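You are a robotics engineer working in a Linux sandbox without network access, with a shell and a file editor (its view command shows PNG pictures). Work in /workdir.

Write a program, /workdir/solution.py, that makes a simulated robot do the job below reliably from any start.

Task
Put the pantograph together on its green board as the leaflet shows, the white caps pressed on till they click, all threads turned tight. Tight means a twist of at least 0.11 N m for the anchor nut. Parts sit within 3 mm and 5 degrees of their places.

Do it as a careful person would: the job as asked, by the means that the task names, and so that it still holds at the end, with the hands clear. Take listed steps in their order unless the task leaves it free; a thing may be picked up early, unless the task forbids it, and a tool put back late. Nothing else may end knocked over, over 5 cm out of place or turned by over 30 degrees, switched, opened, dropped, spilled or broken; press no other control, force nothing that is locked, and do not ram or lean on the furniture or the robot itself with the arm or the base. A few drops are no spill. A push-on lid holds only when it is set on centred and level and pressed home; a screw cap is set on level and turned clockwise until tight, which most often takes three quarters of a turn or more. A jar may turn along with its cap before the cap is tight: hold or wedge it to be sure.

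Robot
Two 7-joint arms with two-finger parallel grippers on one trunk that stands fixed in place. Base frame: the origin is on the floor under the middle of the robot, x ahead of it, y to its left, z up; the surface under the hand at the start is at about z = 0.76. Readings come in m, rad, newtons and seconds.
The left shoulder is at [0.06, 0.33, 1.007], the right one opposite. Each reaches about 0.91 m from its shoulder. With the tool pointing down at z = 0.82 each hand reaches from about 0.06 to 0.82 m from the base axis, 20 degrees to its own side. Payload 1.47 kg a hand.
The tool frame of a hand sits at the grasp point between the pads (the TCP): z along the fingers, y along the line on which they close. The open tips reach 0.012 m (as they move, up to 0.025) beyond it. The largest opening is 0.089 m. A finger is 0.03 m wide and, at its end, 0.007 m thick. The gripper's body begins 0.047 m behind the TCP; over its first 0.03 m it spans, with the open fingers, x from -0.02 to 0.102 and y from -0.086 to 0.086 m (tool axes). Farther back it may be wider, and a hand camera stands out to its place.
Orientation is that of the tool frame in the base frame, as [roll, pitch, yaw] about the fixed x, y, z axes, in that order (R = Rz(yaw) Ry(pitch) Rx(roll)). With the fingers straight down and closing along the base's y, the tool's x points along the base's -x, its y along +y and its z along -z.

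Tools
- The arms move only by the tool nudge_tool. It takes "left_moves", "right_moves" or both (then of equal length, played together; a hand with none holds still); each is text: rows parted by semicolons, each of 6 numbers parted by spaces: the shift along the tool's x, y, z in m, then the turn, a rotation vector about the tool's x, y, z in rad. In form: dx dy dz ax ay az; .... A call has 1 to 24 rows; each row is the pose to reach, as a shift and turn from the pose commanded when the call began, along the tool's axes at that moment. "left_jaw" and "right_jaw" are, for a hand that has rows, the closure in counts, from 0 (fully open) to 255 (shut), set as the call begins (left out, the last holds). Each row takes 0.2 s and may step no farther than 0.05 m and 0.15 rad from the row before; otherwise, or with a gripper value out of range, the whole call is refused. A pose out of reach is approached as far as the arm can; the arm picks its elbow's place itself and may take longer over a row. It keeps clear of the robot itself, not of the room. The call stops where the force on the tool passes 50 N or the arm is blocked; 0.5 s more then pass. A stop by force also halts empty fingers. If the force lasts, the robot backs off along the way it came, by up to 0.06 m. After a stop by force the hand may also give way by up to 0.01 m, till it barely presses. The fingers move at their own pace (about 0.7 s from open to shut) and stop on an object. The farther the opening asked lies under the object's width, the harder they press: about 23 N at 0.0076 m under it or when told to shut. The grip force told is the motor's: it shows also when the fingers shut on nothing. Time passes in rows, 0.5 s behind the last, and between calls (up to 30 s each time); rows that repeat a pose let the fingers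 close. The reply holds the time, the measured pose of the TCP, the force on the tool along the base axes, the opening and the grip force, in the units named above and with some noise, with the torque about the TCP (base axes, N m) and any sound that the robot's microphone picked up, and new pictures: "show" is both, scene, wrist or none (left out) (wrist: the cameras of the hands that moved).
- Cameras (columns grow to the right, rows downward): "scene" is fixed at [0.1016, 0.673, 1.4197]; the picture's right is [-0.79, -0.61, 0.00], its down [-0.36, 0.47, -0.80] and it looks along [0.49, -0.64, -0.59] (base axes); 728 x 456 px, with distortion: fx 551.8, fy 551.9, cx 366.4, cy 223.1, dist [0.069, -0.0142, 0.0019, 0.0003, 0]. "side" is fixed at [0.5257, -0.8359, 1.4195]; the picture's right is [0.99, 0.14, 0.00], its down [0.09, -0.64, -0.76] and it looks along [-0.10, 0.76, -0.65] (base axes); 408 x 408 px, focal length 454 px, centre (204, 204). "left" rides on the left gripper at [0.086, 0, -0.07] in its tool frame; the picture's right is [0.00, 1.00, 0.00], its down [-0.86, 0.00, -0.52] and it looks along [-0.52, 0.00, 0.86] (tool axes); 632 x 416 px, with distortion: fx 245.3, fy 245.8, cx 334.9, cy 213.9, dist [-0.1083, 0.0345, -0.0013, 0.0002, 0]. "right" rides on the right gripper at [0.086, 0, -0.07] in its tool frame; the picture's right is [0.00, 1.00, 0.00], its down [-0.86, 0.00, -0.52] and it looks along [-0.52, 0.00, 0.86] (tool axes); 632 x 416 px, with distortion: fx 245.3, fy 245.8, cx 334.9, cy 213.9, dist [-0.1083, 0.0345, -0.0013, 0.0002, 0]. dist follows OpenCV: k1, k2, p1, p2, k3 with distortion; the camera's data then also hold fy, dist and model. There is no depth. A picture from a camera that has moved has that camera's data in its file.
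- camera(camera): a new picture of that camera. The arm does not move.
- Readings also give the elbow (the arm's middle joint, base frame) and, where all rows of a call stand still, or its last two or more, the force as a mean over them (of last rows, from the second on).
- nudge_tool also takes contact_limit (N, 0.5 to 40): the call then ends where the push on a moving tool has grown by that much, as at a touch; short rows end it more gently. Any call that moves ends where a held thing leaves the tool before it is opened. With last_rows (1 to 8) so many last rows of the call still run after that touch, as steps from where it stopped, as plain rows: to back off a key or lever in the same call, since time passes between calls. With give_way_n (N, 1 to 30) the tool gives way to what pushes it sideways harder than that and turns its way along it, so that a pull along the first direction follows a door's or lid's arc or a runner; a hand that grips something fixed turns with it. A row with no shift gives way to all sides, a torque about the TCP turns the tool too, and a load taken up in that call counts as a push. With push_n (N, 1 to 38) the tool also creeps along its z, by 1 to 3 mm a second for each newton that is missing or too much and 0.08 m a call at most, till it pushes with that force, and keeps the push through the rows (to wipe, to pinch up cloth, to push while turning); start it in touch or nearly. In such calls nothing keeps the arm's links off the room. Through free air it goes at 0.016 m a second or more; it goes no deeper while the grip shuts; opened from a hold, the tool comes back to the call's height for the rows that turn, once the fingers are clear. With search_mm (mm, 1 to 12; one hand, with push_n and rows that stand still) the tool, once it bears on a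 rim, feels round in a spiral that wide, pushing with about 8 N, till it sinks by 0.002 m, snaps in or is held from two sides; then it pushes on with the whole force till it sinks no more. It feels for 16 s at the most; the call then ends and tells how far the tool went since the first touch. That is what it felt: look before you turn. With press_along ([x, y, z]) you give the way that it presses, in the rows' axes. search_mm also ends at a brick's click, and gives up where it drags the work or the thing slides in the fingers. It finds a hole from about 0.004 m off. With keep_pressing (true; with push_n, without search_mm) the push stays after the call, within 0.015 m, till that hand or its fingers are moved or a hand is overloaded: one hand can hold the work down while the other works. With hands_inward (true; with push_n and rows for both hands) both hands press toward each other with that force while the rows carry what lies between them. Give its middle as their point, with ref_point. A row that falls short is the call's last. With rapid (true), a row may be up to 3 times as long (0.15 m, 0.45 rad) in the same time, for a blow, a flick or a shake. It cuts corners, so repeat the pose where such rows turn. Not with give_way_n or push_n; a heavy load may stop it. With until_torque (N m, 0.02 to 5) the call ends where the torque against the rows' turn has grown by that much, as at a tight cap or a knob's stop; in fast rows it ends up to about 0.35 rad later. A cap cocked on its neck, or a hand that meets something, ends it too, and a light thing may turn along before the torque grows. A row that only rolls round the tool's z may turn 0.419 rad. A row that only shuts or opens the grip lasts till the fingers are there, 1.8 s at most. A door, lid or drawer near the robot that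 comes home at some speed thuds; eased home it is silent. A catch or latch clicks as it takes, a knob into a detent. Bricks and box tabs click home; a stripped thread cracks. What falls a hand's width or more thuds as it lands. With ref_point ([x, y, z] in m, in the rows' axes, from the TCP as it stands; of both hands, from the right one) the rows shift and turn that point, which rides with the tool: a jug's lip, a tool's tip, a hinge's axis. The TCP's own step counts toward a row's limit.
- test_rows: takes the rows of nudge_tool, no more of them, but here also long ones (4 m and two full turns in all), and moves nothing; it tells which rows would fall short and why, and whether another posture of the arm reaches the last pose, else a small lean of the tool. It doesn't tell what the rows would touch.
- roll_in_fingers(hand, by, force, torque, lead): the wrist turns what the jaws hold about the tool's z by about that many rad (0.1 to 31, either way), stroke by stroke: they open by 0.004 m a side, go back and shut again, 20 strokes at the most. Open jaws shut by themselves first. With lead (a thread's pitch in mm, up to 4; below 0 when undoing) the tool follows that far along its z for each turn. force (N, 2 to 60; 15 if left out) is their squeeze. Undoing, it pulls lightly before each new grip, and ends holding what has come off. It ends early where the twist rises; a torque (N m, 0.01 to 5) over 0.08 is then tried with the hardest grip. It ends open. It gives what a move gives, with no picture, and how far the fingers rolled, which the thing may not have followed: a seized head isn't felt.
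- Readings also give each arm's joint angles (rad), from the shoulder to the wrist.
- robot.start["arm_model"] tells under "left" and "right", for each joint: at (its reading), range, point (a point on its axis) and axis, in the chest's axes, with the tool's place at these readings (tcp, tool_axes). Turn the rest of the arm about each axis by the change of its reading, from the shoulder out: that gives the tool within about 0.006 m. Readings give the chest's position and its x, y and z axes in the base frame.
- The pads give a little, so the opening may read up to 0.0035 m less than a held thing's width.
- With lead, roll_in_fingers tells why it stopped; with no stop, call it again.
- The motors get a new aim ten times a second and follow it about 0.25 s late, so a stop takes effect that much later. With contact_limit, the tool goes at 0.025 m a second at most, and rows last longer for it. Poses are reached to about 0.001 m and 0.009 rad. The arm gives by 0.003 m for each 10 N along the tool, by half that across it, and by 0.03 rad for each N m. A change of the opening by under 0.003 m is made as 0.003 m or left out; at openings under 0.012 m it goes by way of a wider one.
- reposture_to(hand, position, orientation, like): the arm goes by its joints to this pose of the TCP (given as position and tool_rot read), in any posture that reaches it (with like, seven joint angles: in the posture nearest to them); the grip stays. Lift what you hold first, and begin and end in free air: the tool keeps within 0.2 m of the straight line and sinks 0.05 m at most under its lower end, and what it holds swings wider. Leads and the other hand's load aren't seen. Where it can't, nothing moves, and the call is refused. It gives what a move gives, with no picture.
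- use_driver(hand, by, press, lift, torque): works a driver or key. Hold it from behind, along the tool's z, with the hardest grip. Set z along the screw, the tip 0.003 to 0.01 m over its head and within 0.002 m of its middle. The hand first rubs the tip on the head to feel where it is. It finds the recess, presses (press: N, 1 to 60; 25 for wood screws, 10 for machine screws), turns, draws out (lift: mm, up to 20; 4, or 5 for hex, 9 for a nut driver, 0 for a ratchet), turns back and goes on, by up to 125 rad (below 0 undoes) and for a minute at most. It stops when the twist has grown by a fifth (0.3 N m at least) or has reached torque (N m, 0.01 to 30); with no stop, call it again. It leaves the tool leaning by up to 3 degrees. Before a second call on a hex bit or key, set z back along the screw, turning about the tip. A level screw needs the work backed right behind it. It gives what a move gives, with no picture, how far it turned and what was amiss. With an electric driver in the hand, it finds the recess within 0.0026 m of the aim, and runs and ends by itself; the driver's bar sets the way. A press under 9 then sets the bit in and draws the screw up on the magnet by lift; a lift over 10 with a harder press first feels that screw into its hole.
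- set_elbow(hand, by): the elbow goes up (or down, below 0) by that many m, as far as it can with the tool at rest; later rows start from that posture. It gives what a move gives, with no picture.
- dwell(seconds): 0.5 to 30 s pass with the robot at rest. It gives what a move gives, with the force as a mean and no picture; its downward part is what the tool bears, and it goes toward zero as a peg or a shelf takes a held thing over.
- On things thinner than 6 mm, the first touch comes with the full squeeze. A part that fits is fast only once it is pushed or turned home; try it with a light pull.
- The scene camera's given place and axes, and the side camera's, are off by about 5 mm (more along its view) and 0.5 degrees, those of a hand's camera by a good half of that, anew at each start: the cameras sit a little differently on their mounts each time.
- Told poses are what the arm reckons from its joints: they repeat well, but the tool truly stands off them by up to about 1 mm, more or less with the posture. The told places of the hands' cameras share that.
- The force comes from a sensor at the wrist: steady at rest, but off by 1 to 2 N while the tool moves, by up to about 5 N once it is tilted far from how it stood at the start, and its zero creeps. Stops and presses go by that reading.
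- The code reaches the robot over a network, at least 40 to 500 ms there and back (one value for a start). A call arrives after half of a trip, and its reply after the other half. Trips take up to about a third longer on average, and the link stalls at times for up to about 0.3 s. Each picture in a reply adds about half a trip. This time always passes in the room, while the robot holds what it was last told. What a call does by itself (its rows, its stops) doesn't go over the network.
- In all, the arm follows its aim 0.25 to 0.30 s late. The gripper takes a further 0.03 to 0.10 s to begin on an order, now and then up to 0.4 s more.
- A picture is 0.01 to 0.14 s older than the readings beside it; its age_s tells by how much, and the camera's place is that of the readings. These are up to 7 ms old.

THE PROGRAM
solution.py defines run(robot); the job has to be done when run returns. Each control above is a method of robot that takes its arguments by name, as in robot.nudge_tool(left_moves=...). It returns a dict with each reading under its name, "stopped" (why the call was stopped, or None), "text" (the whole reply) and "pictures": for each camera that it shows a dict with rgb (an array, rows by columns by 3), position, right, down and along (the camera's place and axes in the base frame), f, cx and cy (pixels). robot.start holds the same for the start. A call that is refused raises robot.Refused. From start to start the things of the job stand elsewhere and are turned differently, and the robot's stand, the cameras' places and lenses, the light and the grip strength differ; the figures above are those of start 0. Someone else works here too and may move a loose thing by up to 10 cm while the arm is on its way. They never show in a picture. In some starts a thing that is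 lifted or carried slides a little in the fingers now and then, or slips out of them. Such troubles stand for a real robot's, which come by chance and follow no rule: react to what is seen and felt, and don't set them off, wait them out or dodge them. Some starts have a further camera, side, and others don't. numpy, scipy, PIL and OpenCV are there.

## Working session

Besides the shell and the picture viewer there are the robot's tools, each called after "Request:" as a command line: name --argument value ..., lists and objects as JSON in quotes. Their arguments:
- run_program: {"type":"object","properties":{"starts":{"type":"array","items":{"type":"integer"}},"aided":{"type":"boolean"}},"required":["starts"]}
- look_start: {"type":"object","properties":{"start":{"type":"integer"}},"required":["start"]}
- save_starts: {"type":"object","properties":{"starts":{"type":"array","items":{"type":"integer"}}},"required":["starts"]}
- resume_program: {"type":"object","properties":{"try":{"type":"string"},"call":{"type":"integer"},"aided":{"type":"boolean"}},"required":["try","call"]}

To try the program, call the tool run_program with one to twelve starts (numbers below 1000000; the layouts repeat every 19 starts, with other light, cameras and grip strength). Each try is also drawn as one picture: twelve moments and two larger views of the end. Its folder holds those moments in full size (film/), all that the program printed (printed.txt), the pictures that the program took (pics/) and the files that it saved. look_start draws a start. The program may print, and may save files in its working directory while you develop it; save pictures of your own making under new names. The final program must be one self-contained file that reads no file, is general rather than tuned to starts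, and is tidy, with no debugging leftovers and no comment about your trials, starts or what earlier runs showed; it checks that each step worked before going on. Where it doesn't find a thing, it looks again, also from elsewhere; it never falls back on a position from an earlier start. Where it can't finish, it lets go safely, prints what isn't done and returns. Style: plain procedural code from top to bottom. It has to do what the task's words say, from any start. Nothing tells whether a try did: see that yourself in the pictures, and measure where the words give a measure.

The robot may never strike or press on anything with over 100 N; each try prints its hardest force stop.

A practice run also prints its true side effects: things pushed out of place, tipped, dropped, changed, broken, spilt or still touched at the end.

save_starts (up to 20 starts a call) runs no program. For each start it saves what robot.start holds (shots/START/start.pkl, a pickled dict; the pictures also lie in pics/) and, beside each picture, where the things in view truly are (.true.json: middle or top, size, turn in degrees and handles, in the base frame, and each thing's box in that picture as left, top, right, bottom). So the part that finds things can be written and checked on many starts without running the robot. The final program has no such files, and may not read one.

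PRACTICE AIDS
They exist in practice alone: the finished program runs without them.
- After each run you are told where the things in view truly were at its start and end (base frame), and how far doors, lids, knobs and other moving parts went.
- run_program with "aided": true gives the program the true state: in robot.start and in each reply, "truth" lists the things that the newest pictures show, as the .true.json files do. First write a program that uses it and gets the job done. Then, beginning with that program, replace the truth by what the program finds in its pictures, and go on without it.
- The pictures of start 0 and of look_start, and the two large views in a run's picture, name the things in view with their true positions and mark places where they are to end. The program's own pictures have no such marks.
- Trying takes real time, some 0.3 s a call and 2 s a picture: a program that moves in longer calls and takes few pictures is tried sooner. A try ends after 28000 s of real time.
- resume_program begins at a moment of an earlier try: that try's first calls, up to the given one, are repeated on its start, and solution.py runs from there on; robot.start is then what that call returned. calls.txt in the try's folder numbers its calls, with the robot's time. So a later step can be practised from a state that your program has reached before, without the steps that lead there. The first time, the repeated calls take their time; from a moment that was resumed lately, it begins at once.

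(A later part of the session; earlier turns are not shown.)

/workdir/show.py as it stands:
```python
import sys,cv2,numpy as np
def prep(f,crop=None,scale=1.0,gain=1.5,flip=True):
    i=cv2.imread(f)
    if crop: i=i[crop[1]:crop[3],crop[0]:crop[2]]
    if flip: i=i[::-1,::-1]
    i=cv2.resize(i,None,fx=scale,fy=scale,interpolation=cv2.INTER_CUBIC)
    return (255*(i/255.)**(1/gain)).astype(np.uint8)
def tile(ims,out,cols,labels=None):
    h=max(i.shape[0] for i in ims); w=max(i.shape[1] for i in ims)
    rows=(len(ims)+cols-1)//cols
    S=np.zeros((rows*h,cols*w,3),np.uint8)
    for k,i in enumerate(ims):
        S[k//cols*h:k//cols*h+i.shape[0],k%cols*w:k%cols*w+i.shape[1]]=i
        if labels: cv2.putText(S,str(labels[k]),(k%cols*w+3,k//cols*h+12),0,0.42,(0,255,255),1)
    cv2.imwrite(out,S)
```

View /workdir/v/a.png

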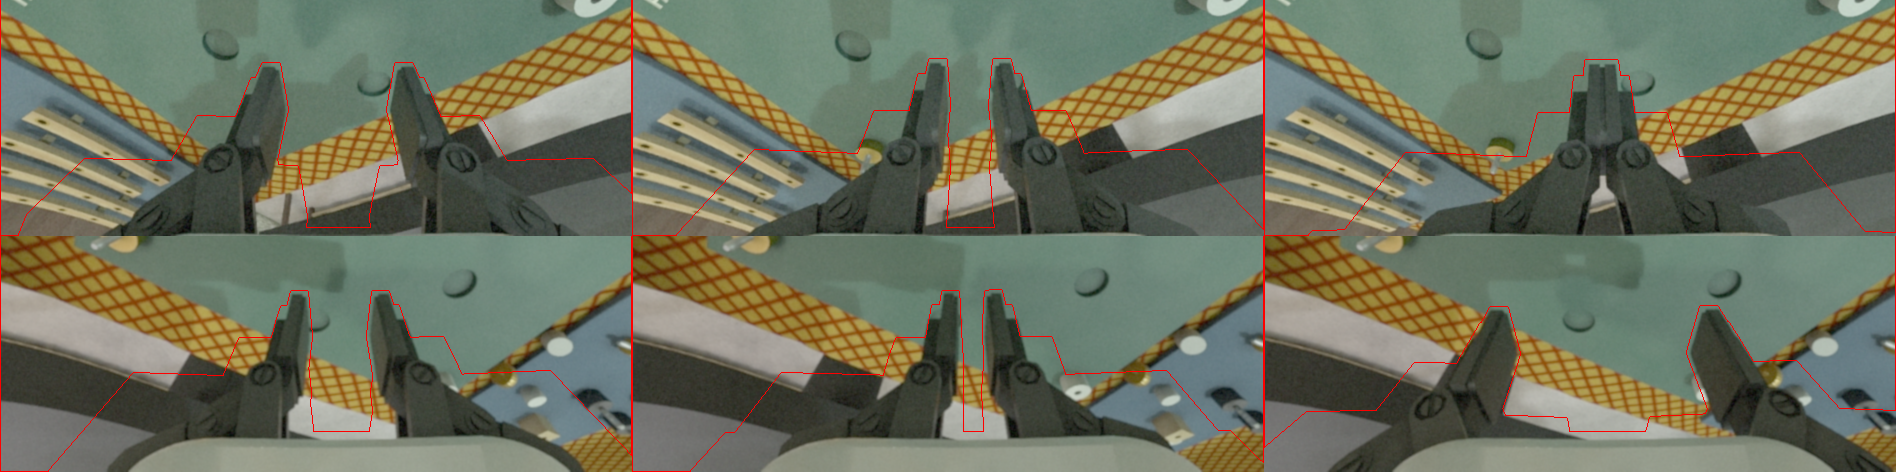

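```bash
cd /workdir && ls && ls src runs && cat build.py && cat src/00_head.py src/10_arm.py
```

```text
ba.py
ba1.py
ba2.py
ba_cam.pkl
ba_tool.pkl
build.py
cal0.pkl
cal19.pkl
core.py
geo.py
kin.py
leaf.py
lib0.py
off.py
pics
runs
sheet.py
shots
show.py
solution.py
src
start0
v
runs:
002_start0
004_start0
005_start0
006_start0
007_start19
008_start19

src:
00_head.py
10_arm.py
20_camera.py
30_board.py
import glob,sys
s=''.join(open(f).read() for f in sorted(glob.glob('/workdir/src/*.py')))
open('/workdir/core.py','w').write(s)
for f in sys.argv[1:]: s+='\n\n'+open(f).read()
open('/workdir/solution.py','w').write(s.rstrip()+'\n')
"""Put the pantograph together on its board, in the order of the leaflet.

Each hand first calibrates its camera on the board. Every part is then looked for,
stood upright if need be, carried to its place, fitted by sight and touch, and checked.
Lengths are in metres and angles in radians, in the robot's base frame.
"""
import cv2
import numpy as np
from scipy import ndimage
from scipy.spatial.transform import Rotation

MM = 0.001
UP = np.array([0.0, 0.0, 1.0])
HANDS = ("left", "right")
OTHER = {"left": "right", "right": "left"}

# The board, in its own frame: the origin in the middle of its top, x towards the lettering.
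BOARD_HALF = np.array([110, 160]) * MM
BOARD_THICK = 12 * MM
MAT_THICK = 6 * MM
TABLE_Z = 0.76
SPOTS = {name: np.array([x, y, 0]) * MM for name, (x, y) in {
    "anchor": (-77, 130), "left": (3, 65), "top": (83, 0),
    "right": (3, -65), "tracer": (-77, 0), "boss": (-77, -130)}.items()}
RECESSES = ("left", "top", "right", "tracer")
RECESS_RADIUS = 11.65 * MM
RECESS_DEPTH = 3 * MM
POST_RADIUS = 11 * MM
ANCHOR_HEIGHT = 9.5 * MM
BOSS_HEIGHT = 14.7 * MM

# The hand, in the tool frame.
CAMERA_AT = np.array([0.086, 0.0, -0.07])
FULL_OPENING = 0.0888

STATE = {}


class Setback(Exception):
    """A step did not go as planned; the text says how."""


# ---------------------------------------------------------------- geometry

def unit(vectors):
    vectors = np.asarray(vectors, float)
    return vectors / (np.linalg.norm(vectors, axis=-1, keepdims=True) + 1e-12)


def length(vectors):
    return np.linalg.norm(vectors, axis=-1)


def dot(a, b):
    return (a * b).sum(-1)


def turn(vector):
    return cv2.Rodrigues(np.asarray(vector, float))[0]


def turn_of(matrix):
    return Rotation.from_matrix(matrix).as_rotvec()


def nearest_turn(matrix):
    u, _, vt = np.linalg.svd(matrix)
    return u @ vt


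def swing(a, b):
    """The shortest rotation vector that takes the direction a to b."""
    axis = np.cross(a, b)
    return unit(axis) * np.arctan2(length(axis), a @ b)


def flat(angle):
    return np.stack([np.cos(angle), np.sin(angle), np.zeros_like(angle, float)], -1)


def bearing(vector):
    return np.arctan2(vector[1], vector[0])


def wrap(angle):
    return (angle + np.pi) % (2 * np.pi) - np.pi


def tool_axes(heading, lean=0.0):
    """Fingers down, camera side towards the heading; a lean swings the fingers that way."""
    return turn(UP * heading) @ turn([0, -lean, 0]) @ np.diag([1.0, -1.0, -1.0])


def box_corners(box):
    return np.array([[x, y, z] for x in box[0] for y in box[1] for z in box[2]])


def robust_step(rows, wanted, weights, prior_rows, prior_wanted, scale):
    """Reweighted least squares; also returns which equations are met, and the normal matrix."""
    step = np.zeros(rows.shape[1])
    for _ in range(4):
        trust = weights ** 2 / (1 + ((wanted - rows @ step) * weights / scale) ** 2)
        normal = (rows.T * trust) @ rows + prior_rows.T @ prior_rows
        step = np.linalg.solve(normal, (rows.T * trust) @ wanted + prior_rows.T @ prior_wanted)
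    return step, np.abs(wanted - rows @ step) * weights < 2 * scale, normal


# ---------------------------------------------------------------- the arms

def read_arm(start, hand):
    model = start["arm_model"][hand]
    chest = np.array(start["chest position"], float)
    axes = np.array(start["chest axes"], float)
    return {"at": np.array(model["at"]), "range": np.array(model["range"]),
            "points": np.array(model["point"]) @ axes + chest,
            "axes": unit(np.array(model["axis"]) @ axes),
            "tcp": np.array(model["tcp"]) @ axes + chest,
            "tool": nearest_turn((np.array(model["tool_axes"]) @ axes).T)}


def forward(hand, joints):
    """The tool's pose, and a point and the axis of each joint."""
    arm = STATE["arm"][hand]
    rotation, shift, points, axes = np.eye(3), np.zeros(3), [], []
    for point, axis, angle in zip(arm["points"], arm["axes"], joints - arm["at"]):
        points.append(rotation @ point + shift)
        axes.append(rotation @ axis)
        step = turn(axes[-1] * angle)
        rotation, shift = step @ rotation, step @ (shift - points[-1]) + points[-1]
    return rotation @ arm["tcp"] + shift, rotation @ arm["tool"], np.array(points), np.array(axes)


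def inverse(hand, place, axes, joints):
    """Joint angles near the given ones for a pose, and by how much it is missed."""
    for _ in range(25):
        tcp, tool, points, spins = forward(hand, joints)
        miss = np.r_[place - tcp, 0.3 * cv2.Rodrigues(axes @ tool.T)[0].ravel()]
        if length(miss) < 2e-4:
            break
        jacobian = np.r_[np.cross(spins, tcp - points).T, 0.3 * spins.T]
        step = jacobian.T @ np.linalg.solve(jacobian @ jacobian.T + 2e-4 * np.eye(6), miss)
        joints = joints + step * min(1.0, 0.5 / np.abs(step).max())
    return joints, length(miss)


def shoulder(hand):
    return STATE["arm"][hand]["points"][0]


def outward(hand, place):
    return bearing(place - shoulder(hand))


def posture(hand, place, axes):
    """The elbow-up joint angles for a pose, or None if the arm is not comfortable there."""
    arm = STATE["arm"][hand]
    heading = outward(hand, place - 0.25 * axes[:, 2])
    side = arm["axes"][0][2]
    seed = np.array([side * heading, 0.4, 0, 1.6, 0, 1.1, -side * wrap(bearing(axes[:, 0]) - heading)])
    joints, miss = inverse(hand, place, axes, seed)
    joints[6] = wrap(joints[6])
    inside = np.all((joints > arm["range"][:, 0] + 0.25) & (joints < arm["range"][:, 1] - 0.25))
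    return joints if miss < MM and inside and joints[3] > 0.62 and joints[5] > 0.2 else None


def reading(hand, name):
    return np.array(STATE["reply"][f"{hand}_{name}"], float)


def tool_pose(hand):
    return reading(hand, "position"), Rotation.from_euler("xyz", reading(hand, "tool_rot")).as_matrix()


def opening(hand):
    return float(reading(hand, "grip_width"))


def jaw_counts(width):
    widths = [0.0, 0.0076, 0.016, 0.0229, 0.0328, 0.0441, 0.0668, FULL_OPENING]
    return int(round(np.interp(width, widths, [255, 230, 210, 190, 160, 128, 64, 0])))


def tip_reach(width):
    """How far the fingertips stand beyond the TCP; they move on an arc."""
    return np.sqrt(0.055 ** 2 - (0.03547 - (FULL_OPENING - width) / 2) ** 2) - 0.03004


def forget_aim(hand):
    STATE["aim"][hand] = (*tool_pose(hand), 1)


def send(hand, poses, width=None, **options):
    """One call through a list of poses. The commanded pose, which the rows start from,
    is not told, so it is kept as a running mean of where the tool lands."""
    start, frame, count = STATE["aim"][hand]
    rows = [np.r_[(place - start) @ frame, turn_of(frame.T @ axes)] for place, axes in poses]
    options[f"{hand}_moves"] = "; ".join(" ".join(f"{v:.5f}" for v in row) for row in rows)
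    if width is not None:
        options[f"{hand}_jaw"] = jaw_counts(width)
    reply = STATE["reply"] = STATE["robot"].nudge_tool(**options)
    (place, axes), (landed, landed_axes) = poses[-1], tool_pose(hand)
    off, twist = landed - place, turn_of(landed_axes @ axes.T)
    if reply["stopped"] or "push_n" in options or "give_way_n" in options:
        forget_aim(hand)
    elif length(off) > 12 * MM or length(twist) > 0.08:
        forget_aim(hand)
        raise Setback(f"the {hand} hand fell short of a pose")
    else:
        free = length(reading(hand, "wrist_force") - STATE["tare"][hand]) < 2.5
        moved, turned = free and length(rows[-1][:3]) > 3 * MM, free and length(rows[-1][3:]) > 0.03
        gain = 1 / (count + 1)
        STATE["aim"][hand] = (place + off * gain * moved, turn(twist * gain * turned) @ axes,
                              min(count + moved, 7))
    return reply


def path_to(hand, place, axes, step=0.04):
    """Poses on a straight line; the wrist rolls the way that keeps off its end stop."""
    start, frame, _ = STATE["aim"][hand]
    tip = swing(frame[:, 2], axes[:, 2])
    roll = turn_of((turn(tip) @ frame).T @ axes)[2]

    def between(share):
        return start + (place - start) * share, turn(tip * share) @ frame @ turn(UP * roll * share)

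    if length(place - start) > 0.03 or abs(roll) > 0.2:
        joints = reading(hand, "joint angles")
        for share in np.linspace(0.2, 1, 5):
            joints = inverse(hand, *between(share), joints)[0]
        _, tool, _, spins = forward(hand, joints)
        roll += (wrap(joints[6]) - joints[6]) * np.sign(spins[6] @ tool[:, 2])
    count = int(max(length(place - start) / step, np.hypot(length(tip), roll) / 0.14)) + 1
    return [between((k + 1) / count) for k in range(count)]


def move(hand, place, axes=None, width=None, settle=0, step=0.04, **options):
    """A straight move that must not meet anything, unless it is given a contact limit."""
    axes = STATE["aim"][hand][1] if axes is None else axes
    poses = path_to(hand, np.asarray(place, float), axes, step)
    poses += poses[-1:] * settle
    while True:
        batch, poses = poses[:20], poses[20:]
        reply = send(hand, batch, width, **{k: v for k, v in options.items() if k != "show" or not poses})
        if reply["stopped"] and "contact_limit" not in options:
            raise Setback(f"the {hand} hand was stopped: {reply['stopped']}")
        if reply["stopped"] or not poses:
            return reply


def hold_still(hand, rows=2, width=None, **options):
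    return send(hand, [STATE["aim"][hand][:2]] * rows, width, **options)


def tare(hand):
    """Take the force of a hand at rest in free air as its zero."""
    STATE["tare"][hand] = reading(hand, "wrist_force")


def push_felt(hand):
    return (reading(hand, "wrist_force") - STATE["tare"][hand])[2]
```

```bash
cd /workdir && cat src/20_camera.py src/30_board.py && cat off.py
```

```text
# ---------------------------------------------------------------- pictures

def finger_boxes(width):
    """Boxes round the fingers and their links, in the tool frame."""
    half, tip = width / 2, tip_reach(width)
    right = [((-0.015, 0.015), (half, half + 0.007), (tip - 0.04, tip)),
             ((-0.009, 0.009), (half, half + 0.012), (tip - 0.04, tip - 0.004)),
             ((-0.017, 0.017), (half - 0.002, half + 0.022), (tip - 0.065, tip - 0.033)),
             ((-0.017, 0.017), (0.012, half * 0.6 + 0.06), (-0.08, tip - 0.05))]
    return right + [(x, (-y[1], -y[0]), z) for x, y, z in right]


def make_view(picture, hand=None, width=FULL_OPENING):
    """A picture with its camera; for a hand's camera also the tool's pose and the fingers' mask."""
    rgb = picture["rgb"].astype(np.float32)
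    view = {"hand": hand, "rgb": cv2.GaussianBlur(rgb, (0, 0), 0.7),
            "focal": np.array([picture["f"], picture.get("fy", picture["f"])]),
            "centre": np.array([picture["cx"], picture["cy"]]),
            "dist": np.array(picture.get("dist", np.zeros(5)), float),
            "told": (np.array(picture["position"], float),
                     nearest_turn(np.array([picture[k] for k in ("right", "down", "along")], float))),
            "width": width}
    view["place"], view["axes"] = view["told"]
    view["clear"] = np.ones(rgb.shape[:2], np.uint8)
    if hand:
        camera_at, camera_axes = STATE["camera"][hand]
        view["tool_axes"] = view["axes"].T @ camera_axes
        view["tool"] = view["place"] - view["tool_axes"] @ camera_at
        apply_mount(view)
    return view


def apply_mount(view):
    """Correct a hand's camera by the measured error of its mount."""
    mount, (place, axes) = STATE["mount"][view["hand"]], view["told"]
    view["place"], view["axes"] = place + mount[:3] @ axes, turn(-mount[3:]) @ axes
    view["clear"] = np.ones_like(view["clear"])
    for box in finger_boxes(view["width"]) + [((-0.03, 0.025), (-0.06, 0.06), (-0.075, -0.047))]:
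        corners = box_corners(box)
        edges = np.linspace(corners[:, None], corners[None], 5).reshape(-1, 3)
        pixels, ahead = project(view, view["tool"] + edges @ view["tool_axes"].T)
        cv2.fillConvexPoly(view["clear"], cv2.convexHull(pixels[ahead].round().astype(np.int32)), 0)
    view["clear"] = cv2.erode(view["clear"], np.ones((3, 3), np.uint8))


def project(view, points):
    """Pixels of points, and which of the points lie in the lens's field."""
    local = (points - view["place"]) @ view["axes"].T
    depth = np.maximum(local[..., 2], 1e-3)
    x, y = np.clip(local[..., 0] / depth, -3, 3), np.clip(local[..., 1] / depth, -3, 3)
    k1, k2, p1, p2, k3 = view["dist"]
    r2 = x * x + y * y
    gain = 1 + r2 * (k1 + r2 * (k2 + r2 * k3))
    pixels = np.stack([x * gain + 2 * p1 * x * y + p2 * (r2 + 2 * x * x),
                       y * gain + 2 * p2 * x * y + p1 * (r2 + 2 * y * y)], -1)
    return pixels * view["focal"] + view["centre"], (local[..., 2] > 0.01) & (r2 < 4)


def sample(image, pixels, method=cv2.INTER_LINEAR):
    """The image's values at any array of pixels; zero outside."""
    count = pixels.size // 2
    grid = np.zeros((-(-max(count, 1) // 1024) * 1024, 2), np.float32)
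    grid[:count] = pixels.reshape(-1, 2)
    values = cv2.remap(image, grid.reshape(-1, 1024, 2), None, method)
    return values.reshape(-1, *image.shape[2:])[:count].reshape(*pixels.shape[:-1], *image.shape[2:])


def seen_at(view, image, points):
    """The image's values at points of the room, and which points the camera has in sight."""
    pixels, ahead = project(view, points)
    return sample(image, pixels), ahead & (sample(view["clear"], pixels, cv2.INTER_NEAREST) > 0)


def plane_grid(middle, half, z, cell):
    xs, ys = (np.arange(m - h, m + h, cell) for m, h in zip(middle[:2], np.broadcast_to(half, 2)))
    return np.stack([*np.meshgrid(xs, ys, indexing="ij"), np.full((len(xs), len(ys)), z)], -1)


def across_contour(view, points, tangents, outwards, reach):
    """Search lines across a contour, in half-pixel steps. Returns their pixels, the direction
    in the room that they follow, the size of a pixel there, and which lines are in sight."""
    normals = unit(np.cross(tangents, points - view["place"]))
    normals *= np.where(dot(normals, outwards) < 0, -1, 1)[..., None]
    pixels, ahead = project(view, points)
    step = project(view, points + normals * 0.1 * MM)[0] - pixels
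    size = 0.1 * MM / (length(step) + 1e-9)
    lines = pixels[..., None, :] + unit(step)[..., None, :] * np.arange(-reach, reach + 0.1, 0.5)[:, None]
    middle = 2 * reach
    clear = sample(view["clear"], lines[..., [middle - 4, middle, middle + 4], :], cv2.INTER_NEAREST)
    return lines, normals, size, ahead & clear.all(-1)


def peak(scores):
    """Where each row of scores is highest, in pixels from its middle, and how high."""
    index = scores[..., 1:-1].argmax(-1)[..., None] + 1
    before, top, after = (np.take_along_axis(scores, index + k, -1)[..., 0] for k in (-1, 0, 1))
    fine = np.clip(0.5 * (before - after) / np.minimum(before - 2 * top + after, -1e-6), -1, 1)
    return (index[..., 0] + fine - (scores.shape[-1] - 1) / 2) / 2, top


def find_edges(view, contour, reach):
    """Match a contour to the picture. Each of its points names the colour step it shows, from
    inside to outside. Returns points, normals, offsets along them, pixel sizes and which count."""
    points, tangents, outwards, colours = contour
    lines, normals, size, in_sight = across_contour(view, points, tangents, outwards, reach + 1)
    values = np.einsum("nkc,nc->nk", sample(view["rgb"], lines, cv2.INTER_CUBIC), colours)
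    offset, strength = peak(values[:, 2:] - values[:, :-2])
    keep = in_sight & (size < 1.6 * MM)
    found = (strength > 3) & (np.abs(offset) < reach)
    return points[keep], normals[keep], (offset * size)[keep], size[keep], found[keep]


def circle_contour(centre, radius, colour, count=28):
    out = flat(np.linspace(0, 2 * np.pi, count, endpoint=False))
    return centre + radius * out, np.cross(UP, out), out, np.tile(colour, (count, 1))


def line_contour(a, b, out, colour, count):
    points = np.linspace(a, b, count)
    return points, *(np.tile(v, (count, 1)) for v in (unit(b - a), out, colour))


def join(contours):
    return tuple(np.concatenate(column) for column in zip(*contours))


def only(contour, keep):
    return tuple(column[keep] for column in contour)


def placed(contour, origin, axes):
    points, tangents, outwards, colours = contour
    return origin + points @ axes.T, tangents @ axes.T, outwards @ axes.T, colours


def look(hand, place=None, axes=None, **options):
    """Move, come to rest, and take a picture with this hand's camera."""
    if place is None:
        reply = hold_still(hand, show="wrist", **options)
    else:
        reply = move(hand, place, axes, settle=3, show="wrist", **options)
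    return make_view(reply["pictures"][hand], hand, opening(hand))


def room_views():
    return [make_view(STATE["robot"].camera(camera=name)["pictures"][name]) for name in STATE["room cameras"]]


# ---------------------------------------------------------------- the board

BRIGHTER = np.ones(3) / np.sqrt(3)
TO_CLOTH = np.array([0.0, 0.28, -1.0])


def greenness(rgb):
    logs = np.log(rgb + 8)
    return ((logs[..., 1] - logs[..., 0] > 0.17) & (logs[..., 1] - logs[..., 2] > 0.06)
            & (logs[..., 1] - logs[..., 2] < 0.55)).astype(np.float32)


def board_point(local):
    origin, axes = STATE["board"]
    return origin + np.asarray(local) @ axes.T


def on_board(points):
    origin, axes = STATE["board"]
    return (np.asarray(points) - origin) @ axes


def board_contour(view):
    """The edges of the board, its posts and its empty recesses that face this camera."""
    eye, done, parts = on_board(view["place"]), STATE["done"], []
    for axis in (0, 1):
        for side in (-1, 1):
            out, along = np.eye(3)[axis] * side, np.eye(3)[1 - axis] * (BOARD_HALF[1 - axis] - 3 * MM)
            middle = out * BOARD_HALF[axis] - UP * BOARD_THICK * (eye @ out > BOARD_HALF[axis])
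            parts.append(line_contour(middle - along, middle + along, out, TO_CLOTH, 50))
    if "arm 1" not in done:
        parts.append(circle_contour(SPOTS["anchor"] + UP * ANCHOR_HEIGHT, POST_RADIUS, [-0.8, -0.5, 0.2]))
    if "arm 3" not in done:
        parts.append(circle_contour(SPOTS["boss"] + UP * BOSS_HEIGHT, POST_RADIUS, -BRIGHTER))
    for name in RECESSES:
        if f"foot {name}" not in done:
            rim = circle_contour(SPOTS[name], RECESS_RADIUS, BRIGHTER, 40)
            parts.append(only(rim, dot(unit(rim[0] - eye), rim[2]) > 0.12))
    return placed(join(parts), *STATE["board"])


def spot_board(views):
    """A rough pose of the board, from the green that the views show on its plane."""
    cell, top = 4 * MM, STATE["table"] + BOARD_THICK
    grid = plane_grid([0.58, 0.0], [0.42, 0.6], top, cell)
    total, count = 0.0, 0.3
    for view in views:
        green, in_sight = seen_at(view, greenness(view["rgb"]), grid)
        total, count = total + green * in_sight, count + in_sight
    evidence = ((total - 0.4 * (count - 0.3)) / count).astype(np.float32)
    around = plane_grid([0, 0], 55.5 * cell, 0, cell) + [cell / 2, cell / 2, 0]
    best = (0.0, None, None)
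    for yaw in np.arange(-np.pi / 2, np.pi / 2, 0.04):
        beyond = (np.abs(around @ turn(UP * yaw))[..., :2] - BOARD_HALF).max(-1)
        mask = np.where(beyond < 0, 1.0, -2.0 * (beyond < 0.02)).astype(np.float32)
        scores = cv2.filter2D(evidence, -1, mask / (beyond < 0).sum(), borderType=cv2.BORDER_CONSTANT)
        index = np.unravel_index(scores.argmax(), scores.shape)
        best = max(best, (scores[index], grid[index], yaw), key=lambda entry: entry[0])
    if best[0] < 0.15:
        return False
    STATE["board"] = best[1], turn(UP * best[2])
    return True


def orient_board(views):
    """Of the two ways round, take the one with the white boss and the brass post in place."""
    origin, axes = STATE["board"]
    disc = circle_contour(np.zeros(3), 7 * MM, BRIGHTER)[0]
    scores = []
    for way in (axes, axes @ turn(UP * np.pi)):
        green = [np.zeros(1)]
        for name, height in (("anchor", ANCHOR_HEIGHT), ("boss", BOSS_HEIGHT)):
            for view in views:
                rgb, in_sight = seen_at(view, view["rgb"], origin + (SPOTS[name] + UP * height + disc) @ way.T)
                green.append(greenness(rgb)[in_sight] - 0.5)
        scores.append((np.concatenate(green).sum(), way))
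    STATE["board"] = origin, min(scores, key=lambda entry: entry[0])[1]


def fit_board(views, reaches=(5, 3, 2), mount=False):
    """Refine the board's pose on its edges and, if asked, the mount of the views' camera too.
    Returns the share of edges found and how well the worst direction is pinned down."""
    hand = views[0]["hand"]
    loose = 1e-6 if not mount else 1.0
    spread = np.array([0.02, 0.02, 1e-6 if mount else 0.5 * MM, 0.0015, 0.0015, 0.1,
                       *[0.01 * loose] * 3, *[0.01 * loose] * 3])
    for reach in reaches:
        origin, axes = STATE["board"]
        rows, wanted, weights, expected = [], [], [], 0
        for view in views:
            points, normals, offsets, size, found = find_edges(view, board_contour(view), reach)
            own = -np.c_[normals @ view["axes"].T, np.cross(points - view["place"], normals) @ view["axes"].T]
            rows.append(np.c_[normals, np.cross(points - origin, normals), own * mount][found])
            wanted.append(offsets[found])
            weights.append(1 / (0.6 * size[found]))
            expected += len(found)
        drift = np.r_[0, 0, origin[2] - STATE["table"] - BOARD_THICK, swing(UP, axes[:, 2])[:2], np.zeros(7)]
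        step, met, normal = robust_step(np.concatenate(rows), np.concatenate(wanted), np.concatenate(weights),
                                        np.diag(1 / spread), -drift / spread, 0.35 * reach)
        STATE["board"] = origin + step[:3], turn(step[3:6]) @ axes
        if mount:
            STATE["mount"][hand] = STATE["mount"][hand] + step[6:]
            for view in views:
                apply_mount(view)
    doubt = np.sqrt(np.diag(np.linalg.inv(normal)))
    return met.sum() / max(expected, 60), max(doubt[0], doubt[1], 0.1 * doubt[5])


import subprocess,pickle,numpy as np,cv2
subprocess.run(['python3','-c',"import glob;open('/workdir/core.py','w').write(''.join(open(f).read() for f in sorted(glob.glob('/workdir/src/*.py'))))"])
from core import *
import core
from show import tile
np.set_printoptions(precision=2,suppress=True,linewidth=170)
def init(st):
    STATE.clear()
    a=np.arctan2(0.5170,0.8560); s,c=np.sin(a),np.cos(a)
    STATE.update(reply=st,arm={h:read_arm(st,h) for h in HANDS},mount={h:np.zeros(6) for h in HANDS},table=0.76,done=set(),
      camera={h:(CAMERA_AT,np.array([[0,1,0],[-c,0,-s],[-s,0,c]])) for h in HANDS})
def pic(view,gamma=0.7):
    return np.ascontiguousarray((255*(np.clip(view['rgb'],0,255)[:,:,::-1]/255.)**gamma).astype(np.uint8))
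```

View /workdir/start0/pics/000_scene.png

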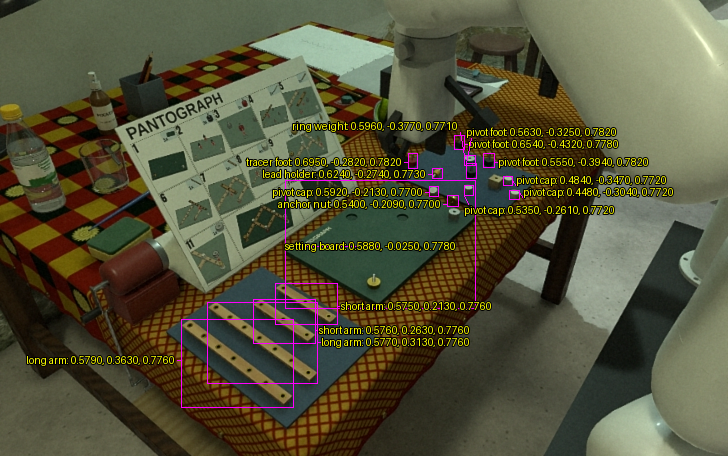

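```bash
cd /workdir && ls v shots/6 shots/6/pics; cat shots/6/pics/*scene*.true.json | head -c 6000; cat show.py geo.py; cat solution.py | head -60
```

```text
shots/6:
pics
start.pkl

shots/6/pics:
000_left.json
000_left.png
000_left.true.json
000_right.json
000_right.png
000_right.true.json
000_scene.json
000_scene.png
000_scene.true.json
000_side.json
000_side.png
000_side.true.json

v:
a.png
b.png
c.png
leaf.png
leaf0.png
leaf1.png
leaf10.png
leaf11.png
leaf2.png
leaf3.png
leaf4.png
leaf5.png
leaf6.png
leaf7.png
leaf8.png
leaf9.png
{"time_s": 0.0, "things": [{"name": "setting board", "centre": [0.534, 0.022, 0.778], "size": [0.32, 0.22, 0.037], "yaw": -94.0, "tilt": 0, "foot_top_z": [0.76, 0.797], "box": [263, 164, 452, 295]}, {"name": "pivot foot", "centre": [0.566, -0.225, 0.782], "size": [0.022, 0.022, 0.032], "yaw": -91.0, "tilt": 0, "foot_top_z": [0.766, 0.798], "box": [401, 146, 411, 160]}, {"name": "pivot foot", "centre": [0.445, -0.207, 0.782], "size": [0.022, 0.022, 0.032], "yaw": 34.0, "tilt": 0, "foot_top_z": [0.766, 0.798], "box": [446, 163, 458, 179]}, {"name": "pivot foot", "centre": [0.622, -0.366, 0.782], "size": [0.022, 0.022, 0.032], "yaw": -74.0, "tilt": 0, "foot_top_z": [0.766, 0.798], "box": [406, 117, 416, 128]}, {"name": "tracer foot", "centre": [0.466, -0.323, 0.782], "size": [0.022, 0.022, 0.032], "yaw": -130.0, "tilt": 0, "foot_top_z": [0.766, 0.798], "box": [459, 137, 469, 152]}, {"name": "long arm", "centre": [0.511, 0.405, 0.776], "size": [0.226, 0.016, 0.005], "yaw": 0.0, "tilt": 0, "foot_top_z": [0.774, 0.779], "box": [177, 328, 308, 406]}, {"name": "long arm", "centre": [0.51, 0.355, 0.776], "size": [0.226, 0.016, 0.005], "yaw": 0.0, "tilt": 0, "foot_top_z": [0.774, 0.779], "box": [201, 307, 329, 378]}, {"name": "short arm", "centre":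 [0.51, 0.305, 0.776], "size": [0.123, 0.016, 0.005], "yaw": 0.0, "tilt": 0, "foot_top_z": [0.774, 0.779], "box": [248, 299, 318, 338]}, {"name": "short arm", "centre": [0.51, 0.255, 0.776], "size": [0.123, 0.016, 0.005], "yaw": 0.0, "tilt": 0, "foot_top_z": [0.774, 0.779], "box": [268, 280, 336, 316]}, {"name": "lead holder", "centre": [0.584, -0.342, 0.773], "size": [0.014, 0.014, 0.048], "yaw": -24.0, "tilt": 90, "foot_top_z": [0.765, 0.781], "box": [414, 127, 429, 135]}, {"name": "ring weight", "centre": [0.396, -0.315, 0.771], "size": [0.026, 0.026, 0.011], "yaw": 80.0, "tilt": 0, "foot_top_z": [0.766, 0.777], "box": [485, 152, 498, 162]}, {"name": "pivot cap", "centre": [0.526, -0.252, 0.772], "size": [0.018, 0.018, 0.013], "yaw": 113.0, "tilt": 0, "foot_top_z": [0.766, 0.779], "box": [423, 150, 431, 159]}, {"name": "pivot cap", "centre": [0.392, -0.237, 0.772], "size": [0.018, 0.018, 0.013], "yaw": 55.0, "tilt": 0, "foot_top_z": [0.766, 0.779], "box": [476, 169, 485, 178]}, {"name": "pivot cap", "centre": [0.671, -0.253, 0.766], "size": [0.018, 0.018, 0.013], "yaw": 169.0, "tilt": 0, "foot_top_z": [0.76, 0.773], "box": [367, 137, 375, 145]}, {"name": "pivot cap", "centre": [0.565, -0.175, 0.772], "size": [0.018, 0.018, 0.013], "yaw": 28.0, "tilt": 0, "foot_top_z": [0.766, 0.779], "box": [392, 161, 400, 170]}, {"name": "anchor nut", "centre": [0.494, -0.207, 0.772], "size": [0.022, 0.022, 0.012], "yaw": -172.0, "tilt": 0, "foot_top_z": [0.766, 0.778], "box": [426, 163, 437, 172]}]}import sys,cv2,numpy as np
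def prep(f,crop=None,scale=1.0,gain=1.5,flip=True):
    i=cv2.imread(f)
    if crop: i=i[crop[1]:crop[3],crop[0]:crop[2]]
    if flip: i=i[::-1,::-1]
    i=cv2.resize(i,None,fx=scale,fy=scale,interpolation=cv2.INTER_CUBIC)
    return (255*(i/255.)**(1/gain)).astype(np.uint8)
def tile(ims,out,cols,labels=None):
    h=max(i.shape[0] for i in ims); w=max(i.shape[1] for i in ims)
    rows=(len(ims)+cols-1)//cols
    S=np.zeros((rows*h,cols*w,3),np.uint8)
    for k,i in enumerate(ims):
        S[k//cols*h:k//cols*h+i.shape[0],k%cols*w:k%cols*w+i.shape[1]]=i
        if labels: cv2.putText(S,str(labels[k]),(k%cols*w+3,k//cols*h+12),0,0.42,(0,255,255),1)
    cv2.imwrite(out,S)
import numpy as np, cv2, json, pickle
from scipy.spatial.transform import Rotation as Rot
def loadpic(f):
    d=json.load(open(f.replace('.png','.json')))
    p={k:(np.array(v) if isinstance(v,list) else v) for k,v in d.items()}
    p['rgb']=cv2.imread(f)[:,:,::-1].copy()
    return p
def K(p): return np.array([[p['f'],0,p['cx']],[0,p.get('fy',p['f']),p['cy']],[0,0,1.]])
def D(p): return np.array(p.get('dist',np.zeros(5)),float)
def RC(p):
    R=np.array([p['right'],p['down'],p['along']],float)
    u,s,vt=np.linalg.svd(R); return u@vt
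def proj(p,X):
    X=np.atleast_2d(X)
    c=(X-p['position'])@RC(p).T
    return cv2.projectPoints(c.astype(float),np.zeros(3),np.zeros(3),K(p),D(p))[0][:,0]
def ray(p,uv):
    uv=np.atleast_2d(np.array(uv,float))
    n=cv2.undistortPointsIter(uv[:,None],K(p),D(p),None,None,(3,50,1e-9))[:,0]
    d=np.c_[n,np.ones(len(n))]@RC(p)
    return d/np.linalg.norm(d,axis=1,keepdims=True)
def onz(p,uv,z):
    d=ray(p,uv); t=(z-p['position'][2])/d[:,2]
    return p['position']+d*t[:,None]
def tri(obs):
    A=np.zeros((3,3));b=np.zeros(3)
    for p,uv in obs:
        d=ray(p,uv)[0]; M=np.eye(3)-np.outer(d,d); A+=M; b+=M@p['position']
    return np.linalg.solve(A,b)
def ortho(p,x0,x1,y0,y1,z,res):
    X,Y=np.meshgrid(np.arange(x1,x0,-res),np.arange(y1,y0,-res),indexing='ij')
    P=np.stack([X,Y,np.full_like(X,z)],-1).reshape(-1,3)
    c=(P-p['position'])@RC(p).T
    ok=(c[:,2]>0.01)&(np.hypot(c[:,0],c[:,1])<2.0*c[:,2])
    x=c[:,0]/c[:,2];y=c[:,1]/c[:,2];r2=x*x+y*y;k=D(p);g=1+k[0]*r2+k[1]*r2*r2
    u=(x*g+2*k[2]*x*y+k[3]*(r2+2*x*x))*p['f']+p['cx'];v=(y*g+k[2]*(r2+2*y*y)+2*k[3]*x*y)*p.get('fy',p['f'])+p['cy']
    u[~ok]=-10
    return cv2.remap(p['rgb'],u.reshape(X.shape).astype('f'),v.reshape(X.shape).astype('f'),cv2.INTER_CUBIC)
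import numpy as np, cv2, pickle
from scipy.spatial.transform import Rotation as Rot
S={}
def rot(rpy): return Rot.from_euler('xyz',rpy).as_matrix()
def note(r):
    S['r']=r
    return r
def pose(h):
    r=S['r']; return np.array(r[h+'_position'],float),rot(r[h+'_tool_rot'])
def down(yaw=0.,lean=0.):
    return Rot.from_euler('z',yaw).as_matrix()@Rot.from_euler('y',-lean).as_matrix()@np.diag([-1.,1,-1])
def rows_to(p0,R0,p,R,step=0.045,astep=0.14,nmin=1):
    d=R0.T@(p-p0); a=Rot.from_matrix(R0.T@R).as_rotvec()
    n=max(nmin,int(np.ceil(max(np.linalg.norm(d)/step,np.linalg.norm(a)/astep))))
    return [np.r_[d,a]*(k+1)/n for k in range(n)]
def txt(rows): return '; '.join(' '.join('%.5f'%v for v in r) for r in rows)
def go(robot,h,p,R,jaw=None,step=0.045,hold=0,**kw):
    p=np.array(p,float)
    while True:
        p0,R0=pose(h)
        rows=rows_to(p0,R0,p,R,step)
        last=len(rows)+hold<=24
        rows=rows+[rows[-1]]*hold if last else rows[:20]
        a={h+'_moves':txt(rows)}
        if jaw is not None: a[h+'_jaw']=int(jaw)
        r=note(robot.nudge_tool(**a,**(kw if last else {})))
        if last or r['stopped']: break
    q,Q=pose(h)
    print(h,'t',r['time_s'],'err',np.round((q-p)*1000,1),np.round(Rot.from_matrix(Q@R.T).as_rotvec(),4),'F',r[h+'_wrist_force'],'w',r[h+'_grip_width'],r['stopped'])
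    return r
CAM=np.array([0.086,0,-0.07]); CAL=np.array([-0.5174,0,0.8558])
def view(robot,h,target,dist,R,jaw=None):
    p=np.array(target)-R@CAL*dist-R@CAM
    return go(robot,h,p,R,jaw=jaw,show='wrist')
import time
LOG=[]
def keep(tag,r):
    LOG.append((tag,{k:v for k,v in r.items()}))
def roll0(robot,h):
    q7=S['r'][h+'_joint angles'][6]
    n=int(abs(q7)/0.4)+1
    sg=1 if h=='left' else -1
    r=note(robot.nudge_tool(**{h+'_moves':txt([[0,0,0,0,0,sg*q7*(k+1)/n] for k in range(n)])}))
    print(r[h+'_joint angles'],r[h+'_tool_rot'],r['stopped'])
def ori(head,lean=0,roll=0):
    return Rot.from_euler('z',head).as_matrix()@Rot.from_euler('y',-lean).as_matrix()@Rot.from_euler('z',roll).as_matrix()@np.diag([1.,-1,-1])
def run(robot):
    note(robot.start)
    import builtins; builtins.print=lambda *a,**k:None
    roll0(robot,'left'); roll0(robot,'right')
    rng=np.random.default_rng(0)
    for h,hd in (('left',-0.6),('right',0.55)):
        if h=='right': go(robot,'left',[0.45,0.4,0.95],ori(0))
        for ro in (-2.4,-1.6,-0.8,0,0.8,1.6,2.4):
            keep('roll',go(robot,h,[0.57,-0.02,0.89],ori(hd,0,ro),hold=3,show='wrist'))
        for k,ro in enumerate(np.linspace(2.2,-2.2,22)):
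            R=ori(hd+rng.uniform(-0.5,0.5),rng.uniform(-0.1,0.45),ro)
            keep('cal',go(robot,h,[0.56+rng.uniform(-0.06,0.04),-0.02+rng.uniform(-0.07,0.07),rng.uniform(0.85,0.9)],R,hold=3,show='wrist'))
        for dz in (0.9,0.87,0.84,0.82):
            keep('z',go(robot,h,[0.55,-0.02,dz],ori(hd,0,0),hold=3,show='wrist'))
```

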